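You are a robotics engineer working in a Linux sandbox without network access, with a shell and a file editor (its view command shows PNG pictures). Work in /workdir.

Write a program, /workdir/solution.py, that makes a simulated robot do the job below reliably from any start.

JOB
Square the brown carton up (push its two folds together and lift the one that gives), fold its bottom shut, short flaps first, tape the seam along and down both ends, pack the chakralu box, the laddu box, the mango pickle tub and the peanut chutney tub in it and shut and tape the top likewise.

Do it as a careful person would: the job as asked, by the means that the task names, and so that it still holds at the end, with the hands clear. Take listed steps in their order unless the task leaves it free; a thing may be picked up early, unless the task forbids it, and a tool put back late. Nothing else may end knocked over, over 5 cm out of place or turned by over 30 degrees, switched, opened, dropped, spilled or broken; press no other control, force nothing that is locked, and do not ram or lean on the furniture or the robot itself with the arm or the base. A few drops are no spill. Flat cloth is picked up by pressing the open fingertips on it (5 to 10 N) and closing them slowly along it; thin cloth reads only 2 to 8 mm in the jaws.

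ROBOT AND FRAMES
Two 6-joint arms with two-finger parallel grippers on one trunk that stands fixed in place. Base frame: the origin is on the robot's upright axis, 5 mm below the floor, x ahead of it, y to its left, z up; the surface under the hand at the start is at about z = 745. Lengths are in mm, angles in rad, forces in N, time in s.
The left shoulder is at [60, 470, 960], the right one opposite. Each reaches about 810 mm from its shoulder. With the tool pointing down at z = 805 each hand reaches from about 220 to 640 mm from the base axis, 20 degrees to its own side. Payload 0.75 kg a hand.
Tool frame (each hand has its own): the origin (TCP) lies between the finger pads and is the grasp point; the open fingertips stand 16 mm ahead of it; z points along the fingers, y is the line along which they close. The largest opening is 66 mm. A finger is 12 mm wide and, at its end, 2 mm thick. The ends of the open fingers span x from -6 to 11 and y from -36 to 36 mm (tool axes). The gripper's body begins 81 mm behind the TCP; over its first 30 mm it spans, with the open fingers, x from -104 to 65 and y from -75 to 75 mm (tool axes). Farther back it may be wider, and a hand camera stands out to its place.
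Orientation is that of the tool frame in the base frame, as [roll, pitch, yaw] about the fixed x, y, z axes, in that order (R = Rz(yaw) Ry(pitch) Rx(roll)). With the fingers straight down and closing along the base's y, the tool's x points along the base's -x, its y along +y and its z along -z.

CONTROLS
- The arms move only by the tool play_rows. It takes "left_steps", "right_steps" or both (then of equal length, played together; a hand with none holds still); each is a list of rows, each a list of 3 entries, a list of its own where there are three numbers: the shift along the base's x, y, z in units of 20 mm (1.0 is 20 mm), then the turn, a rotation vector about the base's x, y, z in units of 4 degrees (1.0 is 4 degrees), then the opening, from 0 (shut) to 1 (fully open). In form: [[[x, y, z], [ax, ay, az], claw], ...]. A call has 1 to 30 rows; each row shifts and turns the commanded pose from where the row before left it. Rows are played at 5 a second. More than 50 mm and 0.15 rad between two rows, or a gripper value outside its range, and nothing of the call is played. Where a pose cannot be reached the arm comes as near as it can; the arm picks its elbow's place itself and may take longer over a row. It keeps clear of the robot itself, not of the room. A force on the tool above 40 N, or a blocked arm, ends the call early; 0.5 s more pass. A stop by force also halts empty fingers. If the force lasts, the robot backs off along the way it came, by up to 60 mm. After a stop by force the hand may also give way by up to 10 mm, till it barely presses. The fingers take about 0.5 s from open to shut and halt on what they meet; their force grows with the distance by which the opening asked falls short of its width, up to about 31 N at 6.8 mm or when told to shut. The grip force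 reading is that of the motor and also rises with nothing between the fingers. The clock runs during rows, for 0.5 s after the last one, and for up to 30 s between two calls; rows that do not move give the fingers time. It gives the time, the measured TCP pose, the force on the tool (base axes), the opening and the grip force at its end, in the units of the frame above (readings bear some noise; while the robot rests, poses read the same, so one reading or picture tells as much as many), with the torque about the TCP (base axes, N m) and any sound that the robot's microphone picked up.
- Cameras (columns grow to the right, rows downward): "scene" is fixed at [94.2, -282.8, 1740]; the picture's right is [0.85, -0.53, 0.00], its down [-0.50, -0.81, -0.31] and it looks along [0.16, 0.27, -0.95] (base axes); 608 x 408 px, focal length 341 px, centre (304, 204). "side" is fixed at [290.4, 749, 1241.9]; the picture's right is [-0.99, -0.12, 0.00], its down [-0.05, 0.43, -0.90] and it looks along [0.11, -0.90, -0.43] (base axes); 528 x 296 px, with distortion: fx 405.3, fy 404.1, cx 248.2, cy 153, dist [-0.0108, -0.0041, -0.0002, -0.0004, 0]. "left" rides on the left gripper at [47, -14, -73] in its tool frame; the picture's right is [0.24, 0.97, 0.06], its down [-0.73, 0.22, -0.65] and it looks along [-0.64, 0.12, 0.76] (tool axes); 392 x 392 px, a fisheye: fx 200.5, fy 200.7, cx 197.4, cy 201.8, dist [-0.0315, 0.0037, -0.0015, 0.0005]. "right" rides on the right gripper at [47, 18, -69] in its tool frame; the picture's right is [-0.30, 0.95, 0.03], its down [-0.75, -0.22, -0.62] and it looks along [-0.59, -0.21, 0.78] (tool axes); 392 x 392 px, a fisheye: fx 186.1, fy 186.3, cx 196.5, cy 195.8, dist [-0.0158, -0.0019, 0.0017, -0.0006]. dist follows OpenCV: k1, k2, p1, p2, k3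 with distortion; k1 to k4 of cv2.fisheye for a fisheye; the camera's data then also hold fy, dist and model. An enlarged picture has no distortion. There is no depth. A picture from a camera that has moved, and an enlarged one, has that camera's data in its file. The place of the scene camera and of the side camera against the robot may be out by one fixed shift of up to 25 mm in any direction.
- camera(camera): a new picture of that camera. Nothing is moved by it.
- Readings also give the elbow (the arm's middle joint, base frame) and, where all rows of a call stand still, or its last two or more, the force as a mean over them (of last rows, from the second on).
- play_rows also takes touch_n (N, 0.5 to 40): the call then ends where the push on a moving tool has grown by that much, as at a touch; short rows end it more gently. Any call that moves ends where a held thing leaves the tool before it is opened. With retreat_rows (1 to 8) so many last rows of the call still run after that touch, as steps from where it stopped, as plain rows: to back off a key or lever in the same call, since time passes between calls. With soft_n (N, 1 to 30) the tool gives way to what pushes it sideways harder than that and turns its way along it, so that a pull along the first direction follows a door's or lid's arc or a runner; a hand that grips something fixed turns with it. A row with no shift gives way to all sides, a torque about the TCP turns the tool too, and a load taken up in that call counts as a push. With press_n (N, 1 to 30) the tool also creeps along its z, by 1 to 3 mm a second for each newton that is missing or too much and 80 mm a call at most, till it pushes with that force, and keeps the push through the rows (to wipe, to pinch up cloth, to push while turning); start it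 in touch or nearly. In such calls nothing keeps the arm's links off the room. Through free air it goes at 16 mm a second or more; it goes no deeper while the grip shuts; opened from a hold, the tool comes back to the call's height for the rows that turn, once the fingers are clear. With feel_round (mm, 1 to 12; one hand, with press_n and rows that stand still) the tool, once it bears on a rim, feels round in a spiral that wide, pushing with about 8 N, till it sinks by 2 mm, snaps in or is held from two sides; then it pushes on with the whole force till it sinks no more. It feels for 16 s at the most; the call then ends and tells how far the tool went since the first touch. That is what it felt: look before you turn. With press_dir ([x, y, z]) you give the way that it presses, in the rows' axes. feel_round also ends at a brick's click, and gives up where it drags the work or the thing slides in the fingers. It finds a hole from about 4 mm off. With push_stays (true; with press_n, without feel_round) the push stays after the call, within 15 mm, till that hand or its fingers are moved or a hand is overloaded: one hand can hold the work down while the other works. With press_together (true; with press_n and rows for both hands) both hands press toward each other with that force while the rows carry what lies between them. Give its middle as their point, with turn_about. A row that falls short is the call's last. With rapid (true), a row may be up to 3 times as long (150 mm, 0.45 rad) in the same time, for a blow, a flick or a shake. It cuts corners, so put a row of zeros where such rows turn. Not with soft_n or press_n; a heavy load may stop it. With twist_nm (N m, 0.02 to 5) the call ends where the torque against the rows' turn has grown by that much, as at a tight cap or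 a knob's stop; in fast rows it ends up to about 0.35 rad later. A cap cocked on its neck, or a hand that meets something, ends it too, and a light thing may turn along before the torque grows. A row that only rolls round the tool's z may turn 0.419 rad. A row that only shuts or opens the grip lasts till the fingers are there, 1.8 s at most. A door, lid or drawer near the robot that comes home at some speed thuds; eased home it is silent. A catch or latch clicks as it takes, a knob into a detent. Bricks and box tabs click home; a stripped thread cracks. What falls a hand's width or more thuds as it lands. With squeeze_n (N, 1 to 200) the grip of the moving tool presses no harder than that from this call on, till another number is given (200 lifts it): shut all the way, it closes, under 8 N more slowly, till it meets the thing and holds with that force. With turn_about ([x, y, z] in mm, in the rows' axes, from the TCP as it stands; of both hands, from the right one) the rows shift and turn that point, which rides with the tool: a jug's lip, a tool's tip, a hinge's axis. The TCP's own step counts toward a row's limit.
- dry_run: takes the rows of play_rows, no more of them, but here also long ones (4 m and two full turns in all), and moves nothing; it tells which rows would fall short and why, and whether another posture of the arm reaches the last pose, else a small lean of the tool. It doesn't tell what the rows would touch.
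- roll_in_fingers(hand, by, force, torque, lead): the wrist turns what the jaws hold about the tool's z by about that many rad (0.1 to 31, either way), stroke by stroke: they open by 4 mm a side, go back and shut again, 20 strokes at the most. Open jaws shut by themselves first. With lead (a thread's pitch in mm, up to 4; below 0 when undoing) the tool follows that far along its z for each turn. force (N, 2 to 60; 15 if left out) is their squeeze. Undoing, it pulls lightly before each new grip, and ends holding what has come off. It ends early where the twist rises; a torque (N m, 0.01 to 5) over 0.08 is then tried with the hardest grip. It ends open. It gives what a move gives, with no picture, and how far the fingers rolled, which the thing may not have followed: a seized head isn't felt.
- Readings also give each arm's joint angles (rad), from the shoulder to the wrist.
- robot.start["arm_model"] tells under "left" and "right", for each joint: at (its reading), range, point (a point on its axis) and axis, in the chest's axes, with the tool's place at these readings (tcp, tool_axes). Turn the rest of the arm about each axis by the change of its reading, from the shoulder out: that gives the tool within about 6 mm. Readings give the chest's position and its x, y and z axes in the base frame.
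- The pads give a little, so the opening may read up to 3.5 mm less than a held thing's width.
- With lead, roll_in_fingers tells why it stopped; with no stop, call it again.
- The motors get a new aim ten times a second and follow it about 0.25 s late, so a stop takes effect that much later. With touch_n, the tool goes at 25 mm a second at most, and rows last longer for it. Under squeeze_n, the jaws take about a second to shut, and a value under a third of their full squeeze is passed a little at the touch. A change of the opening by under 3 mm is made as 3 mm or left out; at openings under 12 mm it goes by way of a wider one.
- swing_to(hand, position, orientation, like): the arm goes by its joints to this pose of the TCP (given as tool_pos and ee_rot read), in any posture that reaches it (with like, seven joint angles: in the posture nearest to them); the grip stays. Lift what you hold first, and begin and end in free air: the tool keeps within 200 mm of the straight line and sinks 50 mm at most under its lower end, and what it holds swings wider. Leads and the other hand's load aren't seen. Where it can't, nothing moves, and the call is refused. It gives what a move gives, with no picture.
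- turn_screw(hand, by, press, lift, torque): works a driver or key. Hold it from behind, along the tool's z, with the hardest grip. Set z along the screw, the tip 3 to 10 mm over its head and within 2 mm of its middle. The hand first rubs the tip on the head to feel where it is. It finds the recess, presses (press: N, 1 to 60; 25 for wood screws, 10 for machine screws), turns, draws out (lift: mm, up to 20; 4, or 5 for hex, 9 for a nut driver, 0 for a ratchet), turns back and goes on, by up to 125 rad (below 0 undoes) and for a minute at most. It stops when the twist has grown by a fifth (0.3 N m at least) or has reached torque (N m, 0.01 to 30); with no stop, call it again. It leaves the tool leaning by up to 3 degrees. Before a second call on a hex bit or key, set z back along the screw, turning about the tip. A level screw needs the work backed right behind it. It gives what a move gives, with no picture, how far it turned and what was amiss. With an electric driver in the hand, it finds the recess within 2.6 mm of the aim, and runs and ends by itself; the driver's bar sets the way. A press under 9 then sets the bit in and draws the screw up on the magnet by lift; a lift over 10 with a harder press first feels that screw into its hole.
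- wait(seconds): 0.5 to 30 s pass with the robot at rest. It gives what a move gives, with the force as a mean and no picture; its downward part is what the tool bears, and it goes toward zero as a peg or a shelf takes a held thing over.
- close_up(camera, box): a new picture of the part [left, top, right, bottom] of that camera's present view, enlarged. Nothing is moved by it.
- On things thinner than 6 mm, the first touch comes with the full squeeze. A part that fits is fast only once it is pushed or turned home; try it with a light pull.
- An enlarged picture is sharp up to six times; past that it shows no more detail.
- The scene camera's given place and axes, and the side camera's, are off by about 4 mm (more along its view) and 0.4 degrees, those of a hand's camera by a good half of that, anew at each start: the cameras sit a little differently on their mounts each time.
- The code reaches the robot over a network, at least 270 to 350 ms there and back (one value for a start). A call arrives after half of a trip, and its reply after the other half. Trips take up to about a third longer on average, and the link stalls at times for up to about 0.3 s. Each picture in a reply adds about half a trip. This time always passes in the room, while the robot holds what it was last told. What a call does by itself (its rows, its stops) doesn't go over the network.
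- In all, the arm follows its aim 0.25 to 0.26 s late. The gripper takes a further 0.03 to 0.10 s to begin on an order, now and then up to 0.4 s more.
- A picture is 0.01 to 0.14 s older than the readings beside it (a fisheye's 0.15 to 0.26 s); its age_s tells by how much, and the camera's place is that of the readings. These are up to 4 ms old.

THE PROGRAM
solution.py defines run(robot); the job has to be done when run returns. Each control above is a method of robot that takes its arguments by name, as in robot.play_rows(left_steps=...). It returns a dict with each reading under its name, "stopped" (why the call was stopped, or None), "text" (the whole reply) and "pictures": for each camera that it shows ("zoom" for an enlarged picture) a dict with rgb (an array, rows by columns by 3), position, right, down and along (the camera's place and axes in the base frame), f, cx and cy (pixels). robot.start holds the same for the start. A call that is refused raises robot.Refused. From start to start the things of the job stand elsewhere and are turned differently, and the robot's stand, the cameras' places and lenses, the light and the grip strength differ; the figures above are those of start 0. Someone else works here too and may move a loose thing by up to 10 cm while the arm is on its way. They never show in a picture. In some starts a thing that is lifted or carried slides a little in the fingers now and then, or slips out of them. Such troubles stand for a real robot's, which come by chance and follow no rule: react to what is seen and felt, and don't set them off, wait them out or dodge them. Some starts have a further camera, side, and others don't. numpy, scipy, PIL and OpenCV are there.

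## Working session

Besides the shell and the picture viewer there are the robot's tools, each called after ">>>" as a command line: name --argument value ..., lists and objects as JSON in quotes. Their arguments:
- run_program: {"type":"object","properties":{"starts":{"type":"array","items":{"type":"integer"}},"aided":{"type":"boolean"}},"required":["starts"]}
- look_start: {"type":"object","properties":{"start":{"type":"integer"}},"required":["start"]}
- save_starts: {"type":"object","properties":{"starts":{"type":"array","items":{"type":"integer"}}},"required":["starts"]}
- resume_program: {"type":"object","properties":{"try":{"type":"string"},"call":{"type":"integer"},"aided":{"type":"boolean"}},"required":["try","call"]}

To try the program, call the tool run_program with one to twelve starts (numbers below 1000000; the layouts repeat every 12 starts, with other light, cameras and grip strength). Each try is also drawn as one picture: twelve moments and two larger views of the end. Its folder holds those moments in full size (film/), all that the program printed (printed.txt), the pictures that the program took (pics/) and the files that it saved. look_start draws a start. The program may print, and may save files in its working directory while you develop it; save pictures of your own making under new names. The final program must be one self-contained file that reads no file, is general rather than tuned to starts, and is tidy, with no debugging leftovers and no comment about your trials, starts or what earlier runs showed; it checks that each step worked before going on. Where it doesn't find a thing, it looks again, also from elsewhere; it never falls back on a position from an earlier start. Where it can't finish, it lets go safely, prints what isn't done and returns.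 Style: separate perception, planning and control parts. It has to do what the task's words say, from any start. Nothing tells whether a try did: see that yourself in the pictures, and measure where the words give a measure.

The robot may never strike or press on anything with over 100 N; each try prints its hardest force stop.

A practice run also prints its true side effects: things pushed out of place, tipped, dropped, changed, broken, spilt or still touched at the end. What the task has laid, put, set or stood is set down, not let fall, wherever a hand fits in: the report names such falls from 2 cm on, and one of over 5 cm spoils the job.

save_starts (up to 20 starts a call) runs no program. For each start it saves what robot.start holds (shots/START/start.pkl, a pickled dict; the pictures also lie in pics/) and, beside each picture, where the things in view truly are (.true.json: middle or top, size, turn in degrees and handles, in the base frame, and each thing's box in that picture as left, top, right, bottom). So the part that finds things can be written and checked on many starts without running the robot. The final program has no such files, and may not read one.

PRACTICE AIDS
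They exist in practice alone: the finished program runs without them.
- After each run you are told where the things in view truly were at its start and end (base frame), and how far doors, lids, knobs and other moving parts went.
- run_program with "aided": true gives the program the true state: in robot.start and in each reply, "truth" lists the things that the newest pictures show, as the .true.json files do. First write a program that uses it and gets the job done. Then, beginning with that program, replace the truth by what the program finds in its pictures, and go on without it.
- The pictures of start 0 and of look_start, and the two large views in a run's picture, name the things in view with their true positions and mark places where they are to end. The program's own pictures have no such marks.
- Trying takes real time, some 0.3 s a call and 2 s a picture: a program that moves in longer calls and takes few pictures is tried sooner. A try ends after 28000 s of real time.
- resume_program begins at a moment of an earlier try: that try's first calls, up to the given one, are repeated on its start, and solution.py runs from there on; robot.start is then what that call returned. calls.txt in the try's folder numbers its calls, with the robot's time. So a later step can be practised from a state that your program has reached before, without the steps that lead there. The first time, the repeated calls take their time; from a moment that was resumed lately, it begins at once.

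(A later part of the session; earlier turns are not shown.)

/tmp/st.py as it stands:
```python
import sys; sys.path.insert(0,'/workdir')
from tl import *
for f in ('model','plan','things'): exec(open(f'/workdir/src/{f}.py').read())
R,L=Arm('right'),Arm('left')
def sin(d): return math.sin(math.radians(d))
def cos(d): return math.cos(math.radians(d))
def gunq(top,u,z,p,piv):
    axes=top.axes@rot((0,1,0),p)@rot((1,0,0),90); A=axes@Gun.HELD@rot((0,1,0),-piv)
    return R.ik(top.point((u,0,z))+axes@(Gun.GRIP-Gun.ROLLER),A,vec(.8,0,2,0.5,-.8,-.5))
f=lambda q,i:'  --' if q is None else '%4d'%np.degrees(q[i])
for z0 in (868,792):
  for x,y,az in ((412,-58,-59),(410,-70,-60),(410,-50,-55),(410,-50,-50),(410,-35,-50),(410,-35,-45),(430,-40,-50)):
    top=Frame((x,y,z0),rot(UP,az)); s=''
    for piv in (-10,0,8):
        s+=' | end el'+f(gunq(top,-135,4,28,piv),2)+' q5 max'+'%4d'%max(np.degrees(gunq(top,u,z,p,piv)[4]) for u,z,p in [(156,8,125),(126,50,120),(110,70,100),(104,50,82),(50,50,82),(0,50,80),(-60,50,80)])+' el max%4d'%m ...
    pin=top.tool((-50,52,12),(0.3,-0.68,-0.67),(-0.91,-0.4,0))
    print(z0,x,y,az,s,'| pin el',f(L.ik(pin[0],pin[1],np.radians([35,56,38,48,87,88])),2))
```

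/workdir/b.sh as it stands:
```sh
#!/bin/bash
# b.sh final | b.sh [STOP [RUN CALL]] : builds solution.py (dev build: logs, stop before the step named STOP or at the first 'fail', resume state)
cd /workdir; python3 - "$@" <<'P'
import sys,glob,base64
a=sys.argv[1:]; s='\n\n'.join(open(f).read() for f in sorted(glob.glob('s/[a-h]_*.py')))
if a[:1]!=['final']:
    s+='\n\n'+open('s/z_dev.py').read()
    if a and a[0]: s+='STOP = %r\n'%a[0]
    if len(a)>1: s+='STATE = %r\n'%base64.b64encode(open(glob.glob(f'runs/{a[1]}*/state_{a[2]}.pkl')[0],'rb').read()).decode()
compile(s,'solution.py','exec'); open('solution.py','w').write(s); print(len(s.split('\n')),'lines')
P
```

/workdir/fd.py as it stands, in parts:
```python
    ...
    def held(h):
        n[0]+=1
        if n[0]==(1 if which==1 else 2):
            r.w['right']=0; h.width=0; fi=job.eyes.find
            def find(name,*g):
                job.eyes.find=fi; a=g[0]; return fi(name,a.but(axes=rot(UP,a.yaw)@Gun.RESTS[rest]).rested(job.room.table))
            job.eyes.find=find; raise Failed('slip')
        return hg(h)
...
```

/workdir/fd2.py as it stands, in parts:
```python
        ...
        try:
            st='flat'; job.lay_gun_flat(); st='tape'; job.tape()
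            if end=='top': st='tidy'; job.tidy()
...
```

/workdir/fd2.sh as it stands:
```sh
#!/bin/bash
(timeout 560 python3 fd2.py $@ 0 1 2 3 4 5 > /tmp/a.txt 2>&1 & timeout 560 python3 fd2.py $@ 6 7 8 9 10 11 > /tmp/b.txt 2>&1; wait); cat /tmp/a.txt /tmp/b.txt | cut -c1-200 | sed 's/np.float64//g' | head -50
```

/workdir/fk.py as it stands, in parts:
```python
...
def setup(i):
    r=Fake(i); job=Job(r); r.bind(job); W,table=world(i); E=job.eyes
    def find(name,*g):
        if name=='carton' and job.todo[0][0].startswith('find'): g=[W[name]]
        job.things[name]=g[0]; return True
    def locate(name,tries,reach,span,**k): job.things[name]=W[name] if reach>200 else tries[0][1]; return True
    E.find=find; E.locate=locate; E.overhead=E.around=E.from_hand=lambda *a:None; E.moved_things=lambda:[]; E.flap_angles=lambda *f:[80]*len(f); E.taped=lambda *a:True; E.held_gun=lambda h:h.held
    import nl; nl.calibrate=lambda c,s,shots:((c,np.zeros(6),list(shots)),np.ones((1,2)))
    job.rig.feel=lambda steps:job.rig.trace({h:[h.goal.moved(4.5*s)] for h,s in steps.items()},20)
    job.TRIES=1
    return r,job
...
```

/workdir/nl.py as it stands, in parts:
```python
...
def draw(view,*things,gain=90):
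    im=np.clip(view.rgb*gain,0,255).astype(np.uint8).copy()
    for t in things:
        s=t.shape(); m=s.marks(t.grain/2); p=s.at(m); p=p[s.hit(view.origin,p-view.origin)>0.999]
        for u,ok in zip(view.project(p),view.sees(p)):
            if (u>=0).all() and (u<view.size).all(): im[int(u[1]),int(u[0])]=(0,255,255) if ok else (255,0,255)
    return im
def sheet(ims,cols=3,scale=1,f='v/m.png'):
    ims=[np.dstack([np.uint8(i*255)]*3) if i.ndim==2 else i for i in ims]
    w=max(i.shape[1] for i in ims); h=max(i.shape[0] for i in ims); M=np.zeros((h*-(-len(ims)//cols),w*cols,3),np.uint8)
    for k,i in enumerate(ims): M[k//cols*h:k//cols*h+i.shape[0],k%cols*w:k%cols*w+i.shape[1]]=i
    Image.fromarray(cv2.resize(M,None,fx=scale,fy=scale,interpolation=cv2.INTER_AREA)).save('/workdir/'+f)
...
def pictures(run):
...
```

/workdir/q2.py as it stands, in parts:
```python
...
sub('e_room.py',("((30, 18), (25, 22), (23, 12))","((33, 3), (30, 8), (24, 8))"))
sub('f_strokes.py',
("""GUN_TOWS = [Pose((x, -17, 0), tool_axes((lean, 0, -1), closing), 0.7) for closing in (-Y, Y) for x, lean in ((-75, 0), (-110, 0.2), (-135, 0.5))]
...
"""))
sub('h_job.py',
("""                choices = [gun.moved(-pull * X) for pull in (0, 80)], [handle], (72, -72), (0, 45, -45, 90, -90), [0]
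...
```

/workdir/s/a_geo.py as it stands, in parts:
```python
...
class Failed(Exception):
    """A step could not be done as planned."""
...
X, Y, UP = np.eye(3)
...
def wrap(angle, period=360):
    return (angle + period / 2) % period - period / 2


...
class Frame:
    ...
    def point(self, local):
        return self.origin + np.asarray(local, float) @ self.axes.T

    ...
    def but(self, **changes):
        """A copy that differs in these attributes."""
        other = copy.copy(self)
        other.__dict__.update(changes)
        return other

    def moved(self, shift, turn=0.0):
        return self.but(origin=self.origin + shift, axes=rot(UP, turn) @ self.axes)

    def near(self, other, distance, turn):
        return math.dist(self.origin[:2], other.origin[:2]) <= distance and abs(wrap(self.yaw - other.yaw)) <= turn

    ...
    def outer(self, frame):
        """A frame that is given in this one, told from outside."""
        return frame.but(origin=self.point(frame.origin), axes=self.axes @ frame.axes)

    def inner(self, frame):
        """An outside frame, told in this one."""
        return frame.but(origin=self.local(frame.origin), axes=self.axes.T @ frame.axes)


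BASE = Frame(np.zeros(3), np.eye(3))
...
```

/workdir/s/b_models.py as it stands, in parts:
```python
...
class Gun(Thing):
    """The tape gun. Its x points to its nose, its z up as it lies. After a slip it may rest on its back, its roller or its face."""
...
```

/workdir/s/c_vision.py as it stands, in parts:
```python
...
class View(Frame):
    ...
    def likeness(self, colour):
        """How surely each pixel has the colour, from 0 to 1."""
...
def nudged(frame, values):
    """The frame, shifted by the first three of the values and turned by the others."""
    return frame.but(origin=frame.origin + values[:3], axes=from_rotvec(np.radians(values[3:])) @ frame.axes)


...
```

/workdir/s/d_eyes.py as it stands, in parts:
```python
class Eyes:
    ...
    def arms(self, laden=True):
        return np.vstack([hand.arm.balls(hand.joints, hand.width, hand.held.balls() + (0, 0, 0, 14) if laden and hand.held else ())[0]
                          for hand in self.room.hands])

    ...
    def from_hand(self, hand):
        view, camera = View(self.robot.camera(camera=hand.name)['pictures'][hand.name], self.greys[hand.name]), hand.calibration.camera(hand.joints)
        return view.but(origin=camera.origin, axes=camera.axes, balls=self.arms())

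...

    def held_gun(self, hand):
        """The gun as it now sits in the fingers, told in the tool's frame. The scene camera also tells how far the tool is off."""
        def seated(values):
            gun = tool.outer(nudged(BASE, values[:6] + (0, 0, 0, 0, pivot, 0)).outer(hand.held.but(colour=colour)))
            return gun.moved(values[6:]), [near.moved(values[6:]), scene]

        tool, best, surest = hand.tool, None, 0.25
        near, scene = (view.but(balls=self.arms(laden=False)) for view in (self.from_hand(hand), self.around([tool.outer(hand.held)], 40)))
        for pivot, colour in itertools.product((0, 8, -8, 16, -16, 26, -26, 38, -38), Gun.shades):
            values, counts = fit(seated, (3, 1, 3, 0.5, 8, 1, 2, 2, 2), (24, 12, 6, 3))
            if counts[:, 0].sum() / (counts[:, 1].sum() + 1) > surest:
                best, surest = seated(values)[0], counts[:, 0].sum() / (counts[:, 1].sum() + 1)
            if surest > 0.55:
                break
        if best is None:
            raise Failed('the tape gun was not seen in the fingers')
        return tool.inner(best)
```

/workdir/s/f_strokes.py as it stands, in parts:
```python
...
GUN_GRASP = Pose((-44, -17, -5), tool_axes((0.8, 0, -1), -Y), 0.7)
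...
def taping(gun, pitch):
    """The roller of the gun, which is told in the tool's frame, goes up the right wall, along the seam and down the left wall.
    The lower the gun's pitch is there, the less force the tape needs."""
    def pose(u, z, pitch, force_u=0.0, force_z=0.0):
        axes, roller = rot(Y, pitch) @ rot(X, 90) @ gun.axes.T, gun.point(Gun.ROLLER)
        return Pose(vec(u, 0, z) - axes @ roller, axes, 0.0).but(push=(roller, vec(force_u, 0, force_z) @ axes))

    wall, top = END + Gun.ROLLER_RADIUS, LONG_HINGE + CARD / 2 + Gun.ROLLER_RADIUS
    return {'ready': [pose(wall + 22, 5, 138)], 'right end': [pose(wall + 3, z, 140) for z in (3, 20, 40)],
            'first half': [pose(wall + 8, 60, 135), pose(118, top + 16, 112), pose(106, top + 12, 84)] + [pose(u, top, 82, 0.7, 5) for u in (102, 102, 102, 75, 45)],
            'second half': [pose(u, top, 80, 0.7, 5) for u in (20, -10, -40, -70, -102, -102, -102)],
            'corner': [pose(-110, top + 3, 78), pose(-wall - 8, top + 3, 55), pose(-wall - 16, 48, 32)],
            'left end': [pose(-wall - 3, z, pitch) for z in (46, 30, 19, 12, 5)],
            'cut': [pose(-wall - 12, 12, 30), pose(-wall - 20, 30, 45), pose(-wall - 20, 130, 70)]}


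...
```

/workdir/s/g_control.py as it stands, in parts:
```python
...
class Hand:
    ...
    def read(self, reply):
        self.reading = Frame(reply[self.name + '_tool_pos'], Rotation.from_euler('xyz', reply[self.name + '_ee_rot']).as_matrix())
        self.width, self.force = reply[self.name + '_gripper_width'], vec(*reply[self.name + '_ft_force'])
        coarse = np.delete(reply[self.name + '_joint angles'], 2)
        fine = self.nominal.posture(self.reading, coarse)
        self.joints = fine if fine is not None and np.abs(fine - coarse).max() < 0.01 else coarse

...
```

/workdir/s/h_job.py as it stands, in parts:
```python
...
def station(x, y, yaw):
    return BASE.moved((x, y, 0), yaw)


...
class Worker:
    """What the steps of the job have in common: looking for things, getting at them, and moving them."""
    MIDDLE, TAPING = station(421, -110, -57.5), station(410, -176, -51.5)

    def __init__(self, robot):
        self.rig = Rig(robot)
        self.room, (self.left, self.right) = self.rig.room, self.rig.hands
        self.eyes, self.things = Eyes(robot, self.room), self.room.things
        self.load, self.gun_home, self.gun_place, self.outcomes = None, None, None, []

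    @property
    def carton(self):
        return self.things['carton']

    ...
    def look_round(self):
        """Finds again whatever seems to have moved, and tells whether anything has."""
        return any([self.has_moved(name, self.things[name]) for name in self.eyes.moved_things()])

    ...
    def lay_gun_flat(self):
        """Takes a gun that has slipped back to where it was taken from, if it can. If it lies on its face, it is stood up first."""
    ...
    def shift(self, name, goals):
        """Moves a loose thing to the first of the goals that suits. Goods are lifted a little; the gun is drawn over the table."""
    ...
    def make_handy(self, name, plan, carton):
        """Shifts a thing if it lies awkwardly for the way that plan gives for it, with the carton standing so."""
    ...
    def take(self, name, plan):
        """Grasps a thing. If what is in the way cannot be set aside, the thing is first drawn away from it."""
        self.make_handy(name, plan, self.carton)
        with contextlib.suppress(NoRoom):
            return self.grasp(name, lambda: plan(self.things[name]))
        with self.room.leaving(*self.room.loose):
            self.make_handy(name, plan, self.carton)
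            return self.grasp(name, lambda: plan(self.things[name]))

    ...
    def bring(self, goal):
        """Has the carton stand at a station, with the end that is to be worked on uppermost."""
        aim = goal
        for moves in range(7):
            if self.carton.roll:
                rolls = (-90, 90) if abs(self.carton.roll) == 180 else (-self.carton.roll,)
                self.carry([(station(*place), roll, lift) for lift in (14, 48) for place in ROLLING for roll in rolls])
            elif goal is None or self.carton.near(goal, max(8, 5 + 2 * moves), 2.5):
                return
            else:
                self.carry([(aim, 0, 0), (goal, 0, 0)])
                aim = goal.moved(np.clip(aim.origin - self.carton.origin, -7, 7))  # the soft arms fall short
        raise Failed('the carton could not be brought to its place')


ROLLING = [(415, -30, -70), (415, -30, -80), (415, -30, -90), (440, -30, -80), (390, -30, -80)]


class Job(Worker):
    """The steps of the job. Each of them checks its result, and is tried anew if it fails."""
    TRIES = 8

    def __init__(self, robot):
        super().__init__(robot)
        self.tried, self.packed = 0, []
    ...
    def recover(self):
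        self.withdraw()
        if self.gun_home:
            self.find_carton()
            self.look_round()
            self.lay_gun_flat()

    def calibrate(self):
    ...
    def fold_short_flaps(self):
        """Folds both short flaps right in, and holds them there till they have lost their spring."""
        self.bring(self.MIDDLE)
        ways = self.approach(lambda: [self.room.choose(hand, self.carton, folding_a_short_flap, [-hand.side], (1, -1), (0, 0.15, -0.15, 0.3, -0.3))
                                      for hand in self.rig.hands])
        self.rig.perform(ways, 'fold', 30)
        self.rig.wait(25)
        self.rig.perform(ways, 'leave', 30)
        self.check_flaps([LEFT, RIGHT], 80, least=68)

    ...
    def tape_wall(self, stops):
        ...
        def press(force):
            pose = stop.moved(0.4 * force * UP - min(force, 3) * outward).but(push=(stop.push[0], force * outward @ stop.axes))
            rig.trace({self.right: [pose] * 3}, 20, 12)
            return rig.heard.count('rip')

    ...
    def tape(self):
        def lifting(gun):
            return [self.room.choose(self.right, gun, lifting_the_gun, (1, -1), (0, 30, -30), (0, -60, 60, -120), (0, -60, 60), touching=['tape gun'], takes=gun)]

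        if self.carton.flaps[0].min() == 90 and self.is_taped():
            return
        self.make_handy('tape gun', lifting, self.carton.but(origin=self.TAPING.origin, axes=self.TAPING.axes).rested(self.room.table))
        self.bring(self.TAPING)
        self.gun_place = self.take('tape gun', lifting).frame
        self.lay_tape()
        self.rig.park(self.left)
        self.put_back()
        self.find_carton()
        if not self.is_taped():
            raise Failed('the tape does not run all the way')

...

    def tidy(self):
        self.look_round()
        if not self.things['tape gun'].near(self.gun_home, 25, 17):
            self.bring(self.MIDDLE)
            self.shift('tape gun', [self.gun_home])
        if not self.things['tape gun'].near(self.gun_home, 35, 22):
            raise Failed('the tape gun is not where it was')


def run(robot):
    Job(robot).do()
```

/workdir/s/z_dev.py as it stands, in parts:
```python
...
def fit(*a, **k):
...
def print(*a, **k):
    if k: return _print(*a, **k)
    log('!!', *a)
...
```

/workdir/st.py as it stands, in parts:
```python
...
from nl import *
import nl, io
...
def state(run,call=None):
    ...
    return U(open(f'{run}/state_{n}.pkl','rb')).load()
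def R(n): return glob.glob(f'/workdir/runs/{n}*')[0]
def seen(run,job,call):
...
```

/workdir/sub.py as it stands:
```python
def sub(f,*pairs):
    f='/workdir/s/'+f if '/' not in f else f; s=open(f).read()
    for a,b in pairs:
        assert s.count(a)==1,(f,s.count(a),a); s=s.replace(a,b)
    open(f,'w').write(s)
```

```bash
cd /workdir && cat > /tmp/e1.py <<'E'
import sys; sys.path.insert(0,'/workdir')
from sub import sub
s=open('/workdir/s/d_eyes.py').read(); a=s.index('    def held_gun(')
s=s[:a]+'''    def held_gun(self, hand):
        """The gun as it now sits in the fingers, told in the tool's frame."""
        def seated(values):
            return nudged(BASE, values + (0, 0, 0, 0, pivot, 0)).outer(hand.held.but(colour=colour))

        tool, view, best, surest = hand.tool, self.from_hand(hand).but(balls=self.arms(laden=False)), None, 0.3
        for pivot, colour in itertools.product((0, 8, -8, 16, -16, 26, -26, 38, -38), Gun.shades):
            values, ((found, sought),) = fit(lambda values: (tool.outer(seated(values)), [view]), (3, 1, 3, 0.5, 8, 1), (24, 12, 6, 3))
            if found / (sought + 1) > surest:
                best, surest = seated(values), found / (sought + 1)
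            if surest > 0.6:
                break
        if best is None:
            raise Failed('the tape gun was not seen in the fingers')
        return best
'''
open('/workdir/s/d_eyes.py','w').write(s)
sub('f_strokes.py',("(46, 30, 19, 12, 5)","(38, 24, 14, 7, 0)"),("(3, 20, 40)","(1, 18, 36)"))
sub('h_job.py',("stop.moved(0.4 * force * UP - min(force, 3) * outward)","stop.moved(-min(force, 3) * outward)"))
E
python3 /tmp/e1.py; cat > /tmp/v1.py <<'E'
import sys; sys.path.insert(0,'/workdir')
from st import *
run=R('096'); job,_,conv=state(run,361); h=job.right; h.held=GUN_GRASP.inner(Gun(BASE.origin,BASE.axes)); print([p[:2] for p in pictures(run) if 355<p[0]<365])
v,T=seen(run,job,361); job.eyes.from_hand=lambda h:v; ims=[]; g0=h.held
for d,p in (((0,0,0),0),((12,0,0),0),((-15,0,5),0),((0,0,15),0),((0,0,0),20),((8,0,-8),-20)):
    h.held=nudged(BASE,np.r_[d,0,p,0]).outer(g0)
    try: g=job.eyes.held_gun(h); print(g.point(Gun.ROLLER)-g0.point(Gun.ROLLER))
    except Failed as e: print(e)
    if not ims: ims=[draw(v.but(balls=job.eyes.arms(False)),h.tool.outer(g)),v.likeness('warm'),v.likeness('pale warm')]
sheet(ims,3,1)
E
python3 /tmp/v1.py
```

```text
[(358, 'scene'), (360, 'scene'), (361, 'right'), (362, 'scene')]
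[-2.8  1.3  5.5]
[-2.6  1.1  5.6]
[-3.2  1.7  5.3]
[-3.3  1.4  5.7]
[-2.7  1.4  5.2]
[-4.   0.3  7.5]
```

View /workdir/v/m.png

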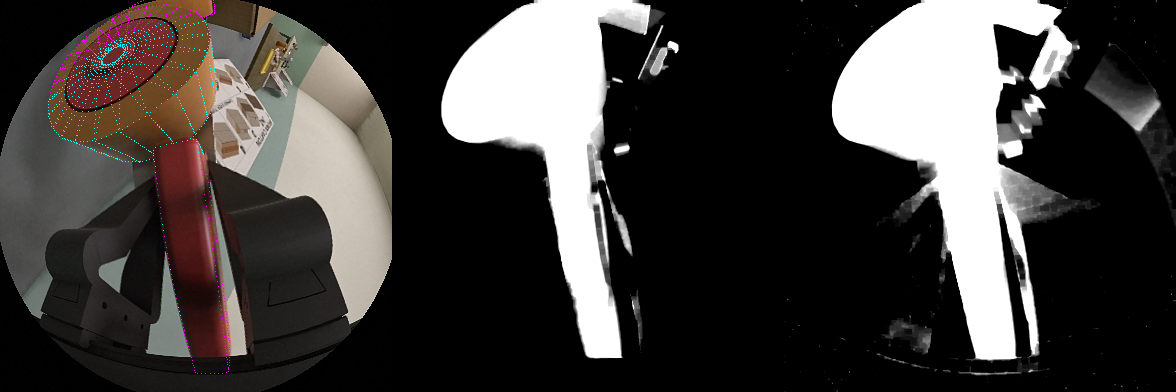

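```bash
cd /workdir && cat > /tmp/e1.py <<'E'
import sys; sys.path.insert(0,'/workdir')
from sub import sub
sub('h_job.py',
('''        raise Failed('the carton could not be brought to its place')
''','''        raise Failed('the carton could not be brought to its place')

    def with_room(self, action, *arguments):
        """Does something. If there is no room for it, the carton is moved out of the way."""
        try:
            action(*arguments)
        except NoRoom:
            if self.carton.skew < 78:
                raise
            self.bring(self.ASIDE)
            action(*arguments)
'''),
("    MIDDLE, TAPING = station(421, -110, -57.5), station(410, -176, -51.5)\n","    MIDDLE, TAPING, ASIDE = station(421, -110, -57.5), station(410, -176, -51.5), station(407, 40, -82)\n"),
("            self.lay_gun_flat()\n","            self.with_room(self.lay_gun_flat)\n"),
("        self.make_handy('tape gun', lifting, self.carton.but(","        self.with_room(self.make_handy, 'tape gun', lifting, self.carton.but("),
("""            self.bring(self.MIDDLE)
            self.shift('tape gun', [self.gun_home])
""","""            self.with_room(self.shift, 'tape gun', [self.gun_home])
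"""),
("""        self.make_handy(name, plan, self.carton)
        with contextlib.suppress(NoRoom):
""","""        with contextlib.suppress(NoRoom):
            self.make_handy(name, plan, self.carton)
        with contextlib.suppress(NoRoom):
"""))
E
python3 /tmp/e1.py; sed -i "s/st='flat'; job.lay_gun_flat()/st='flat'; job.with_room(job.lay_gun_flat)/" fd2.py; ./fd2.sh top 1 3
```

```text
2 rest 3 [ 639 -538] -141 13s flat NR laying the gun down[]
5 rest 1 [ 638 -587] 2 tape(499 -402 -21) tape(499 -402 -6) 9s tidy NR shifting[({'table': 7}, (-0.03))]
5 rest 1 [ 559 -523] 20 tape(499 -402 -21) tape(499 -402 -6) 9s tidy NR shifting[({'table': 7}, (-0.03))]
```

```bash
cd /workdir && cat > /tmp/e1.py <<'E'
s=open('/workdir/s/h_job.py').read(); a=s.index('    def tidy('); b=s.index('\n\ndef run(')
s=s[:a]+'''    def tidy(self):
        """Draws the gun back to where it was, in stages if need be."""
        self.look_round()
        for _ in range(5):
            gun, home = self.things['tape gun'], self.gun_home
            if gun.near(home, 28, 18):
                return
            goals = [home.moved(share * (gun.origin - home.origin), share * wrap(gun.yaw - home.yaw)) for share in (0, 0.25, 0.5, 0.7)]
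            self.with_room(self.shift, 'tape gun', goals)
        raise Failed('the tape gun is not where it was')
'''+s[b:]
open('/workdir/s/h_job.py','w').write(s)
E
python3 /tmp/e1.py; sed -i "s/E.held_gun=lambda h:h.held/E.held_gun=lambda h:h.held/" fk.py; (timeout 560 python3 fk.py 0 1 2 3 4 5 > /tmp/a.txt 2>&1 & timeout 560 python3 fk.py 6 7 8 9 10 11 > /tmp/b.txt 2>&1; wait); cat /tmp/a.txt /tmp/b.txt | grep -v "shifted [^t]\|== lay" | cut -c1-130 | head -40; ./b.sh ''; (for s in 2 3; do for e in bottom top; do timeout 1500 python3 fd2.py $e $s 3 0 1 2 3 4 5 6 7 8 9 10 11; done; done > /tmp/fd.txt 2>&1 &)
```

```text
    calls 588 robot time 1913 cpu 11
   shifted tape gun [ 700. -401.] [ 700. -401.] 15 for tape the bottom
    calls 596 robot time 1926 cpu 14
    calls 553 robot time 1852 cpu 7
   pack the peanut chutney tub ['over', 'reach'] l {'carton': 4} ease 0.12 [407.  80.] -86 0 0s
    calls 616 robot time 2002 cpu 9
   shifted tape gun [ 542. -364.] [ 557. -390.] 30 for tape the bottom
   shifted tape gun [ 557. -390.] [ 550. -377.] -15 for put the tape gun back
    calls 590 robot time 1916 cpu 54
   square the carton up ['lower', 'hover'] l  ease 0.35 r {'peanut': 4} ease 0.23 [479.   9.] -81 90 1s
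   shifted tape gun [ 726. -307.] [ 700. -292.] -30 for tape the bottom
   tape the bottom ['over', 'reach'] r {'carton': 4} ease 0.35 [ 421. -110.] -58 0 3s
   shifted tape gun [ 700. -292.] [ 726. -307.] 30 for put the tape gun back
    calls 636 robot time 2014 cpu 27
   shifted tape gun [ 550. -310.] [ 670. -310.] 0 for square the carton up
   shifted tape gun [ 670. -310.] [ 550. -310.] 0 for put the tape gun back
    calls 620 robot time 1980 cpu 10
    calls 570 robot time 1915 cpu 9
   shifted tape gun [ 678. -332.] [ 678. -392.] 15 for tape the bottom
   shifted tape gun [ 678. -392.] [ 678. -332.] -15 for put the tape gun back
    calls 581 robot time 1887 cpu 51
   shifted tape gun [ 560. -366.] [ 605. -444.] 0 for tape the bottom
   shifted tape gun [ 605. -444.] [ 582. -405.] 0 for put the tape gun back
   put the tape gun back ['over', 'reach'] r {'carton': 2} ease 0.35 [ 410. -176.] -52 0 0s
   shifted tape gun [ 582. -405.] [ 576. -393.] 0 for put the tape gun back
   shifted tape gun [ 576. -393.] [ 560. -366.] 0 for put the tape gun back
    calls 619 robot time 2013 cpu 51
    calls 566 robot time 1861 cpu 9
   shifted tape gun [ 482. -432.] [ 482. -432.] -15 for tape the bottom
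   shifted tape gun [ 482. -432.] [ 512. -432.] 0 for tape the top
   shifted tape gun [ 512. -432.] [ 482. -432.] 15 for put the tape gun back
    calls 616 robot time 1947 cpu 17
2169 lines
```

```bash
cd /workdir && cat > /tmp/e1.py <<'E'
import sys; sys.path.insert(0,'/workdir')
from sub import sub
sub('h_job.py',("            self.with_room(self.shift, 'tape gun', goals)\n","            self.bring(self.MIDDLE)\n            self.shift('tape gun', goals)\n"),("gun.near(home, 28, 18)","gun.near(home, 25, 14)"))
E
python3 /tmp/e1.py; timeout 300 python3 fk.py 9 | tail -3; ./b.sh ''
```

```text
   shifted tape gun [ 560. -366.] [ 605. -444.] 0 for tape the bottom
   shifted tape gun [ 605. -444.] [ 560. -366.] 0 for put the tape gun back
    calls 592 robot time 1955 cpu 52
2170 lines
```

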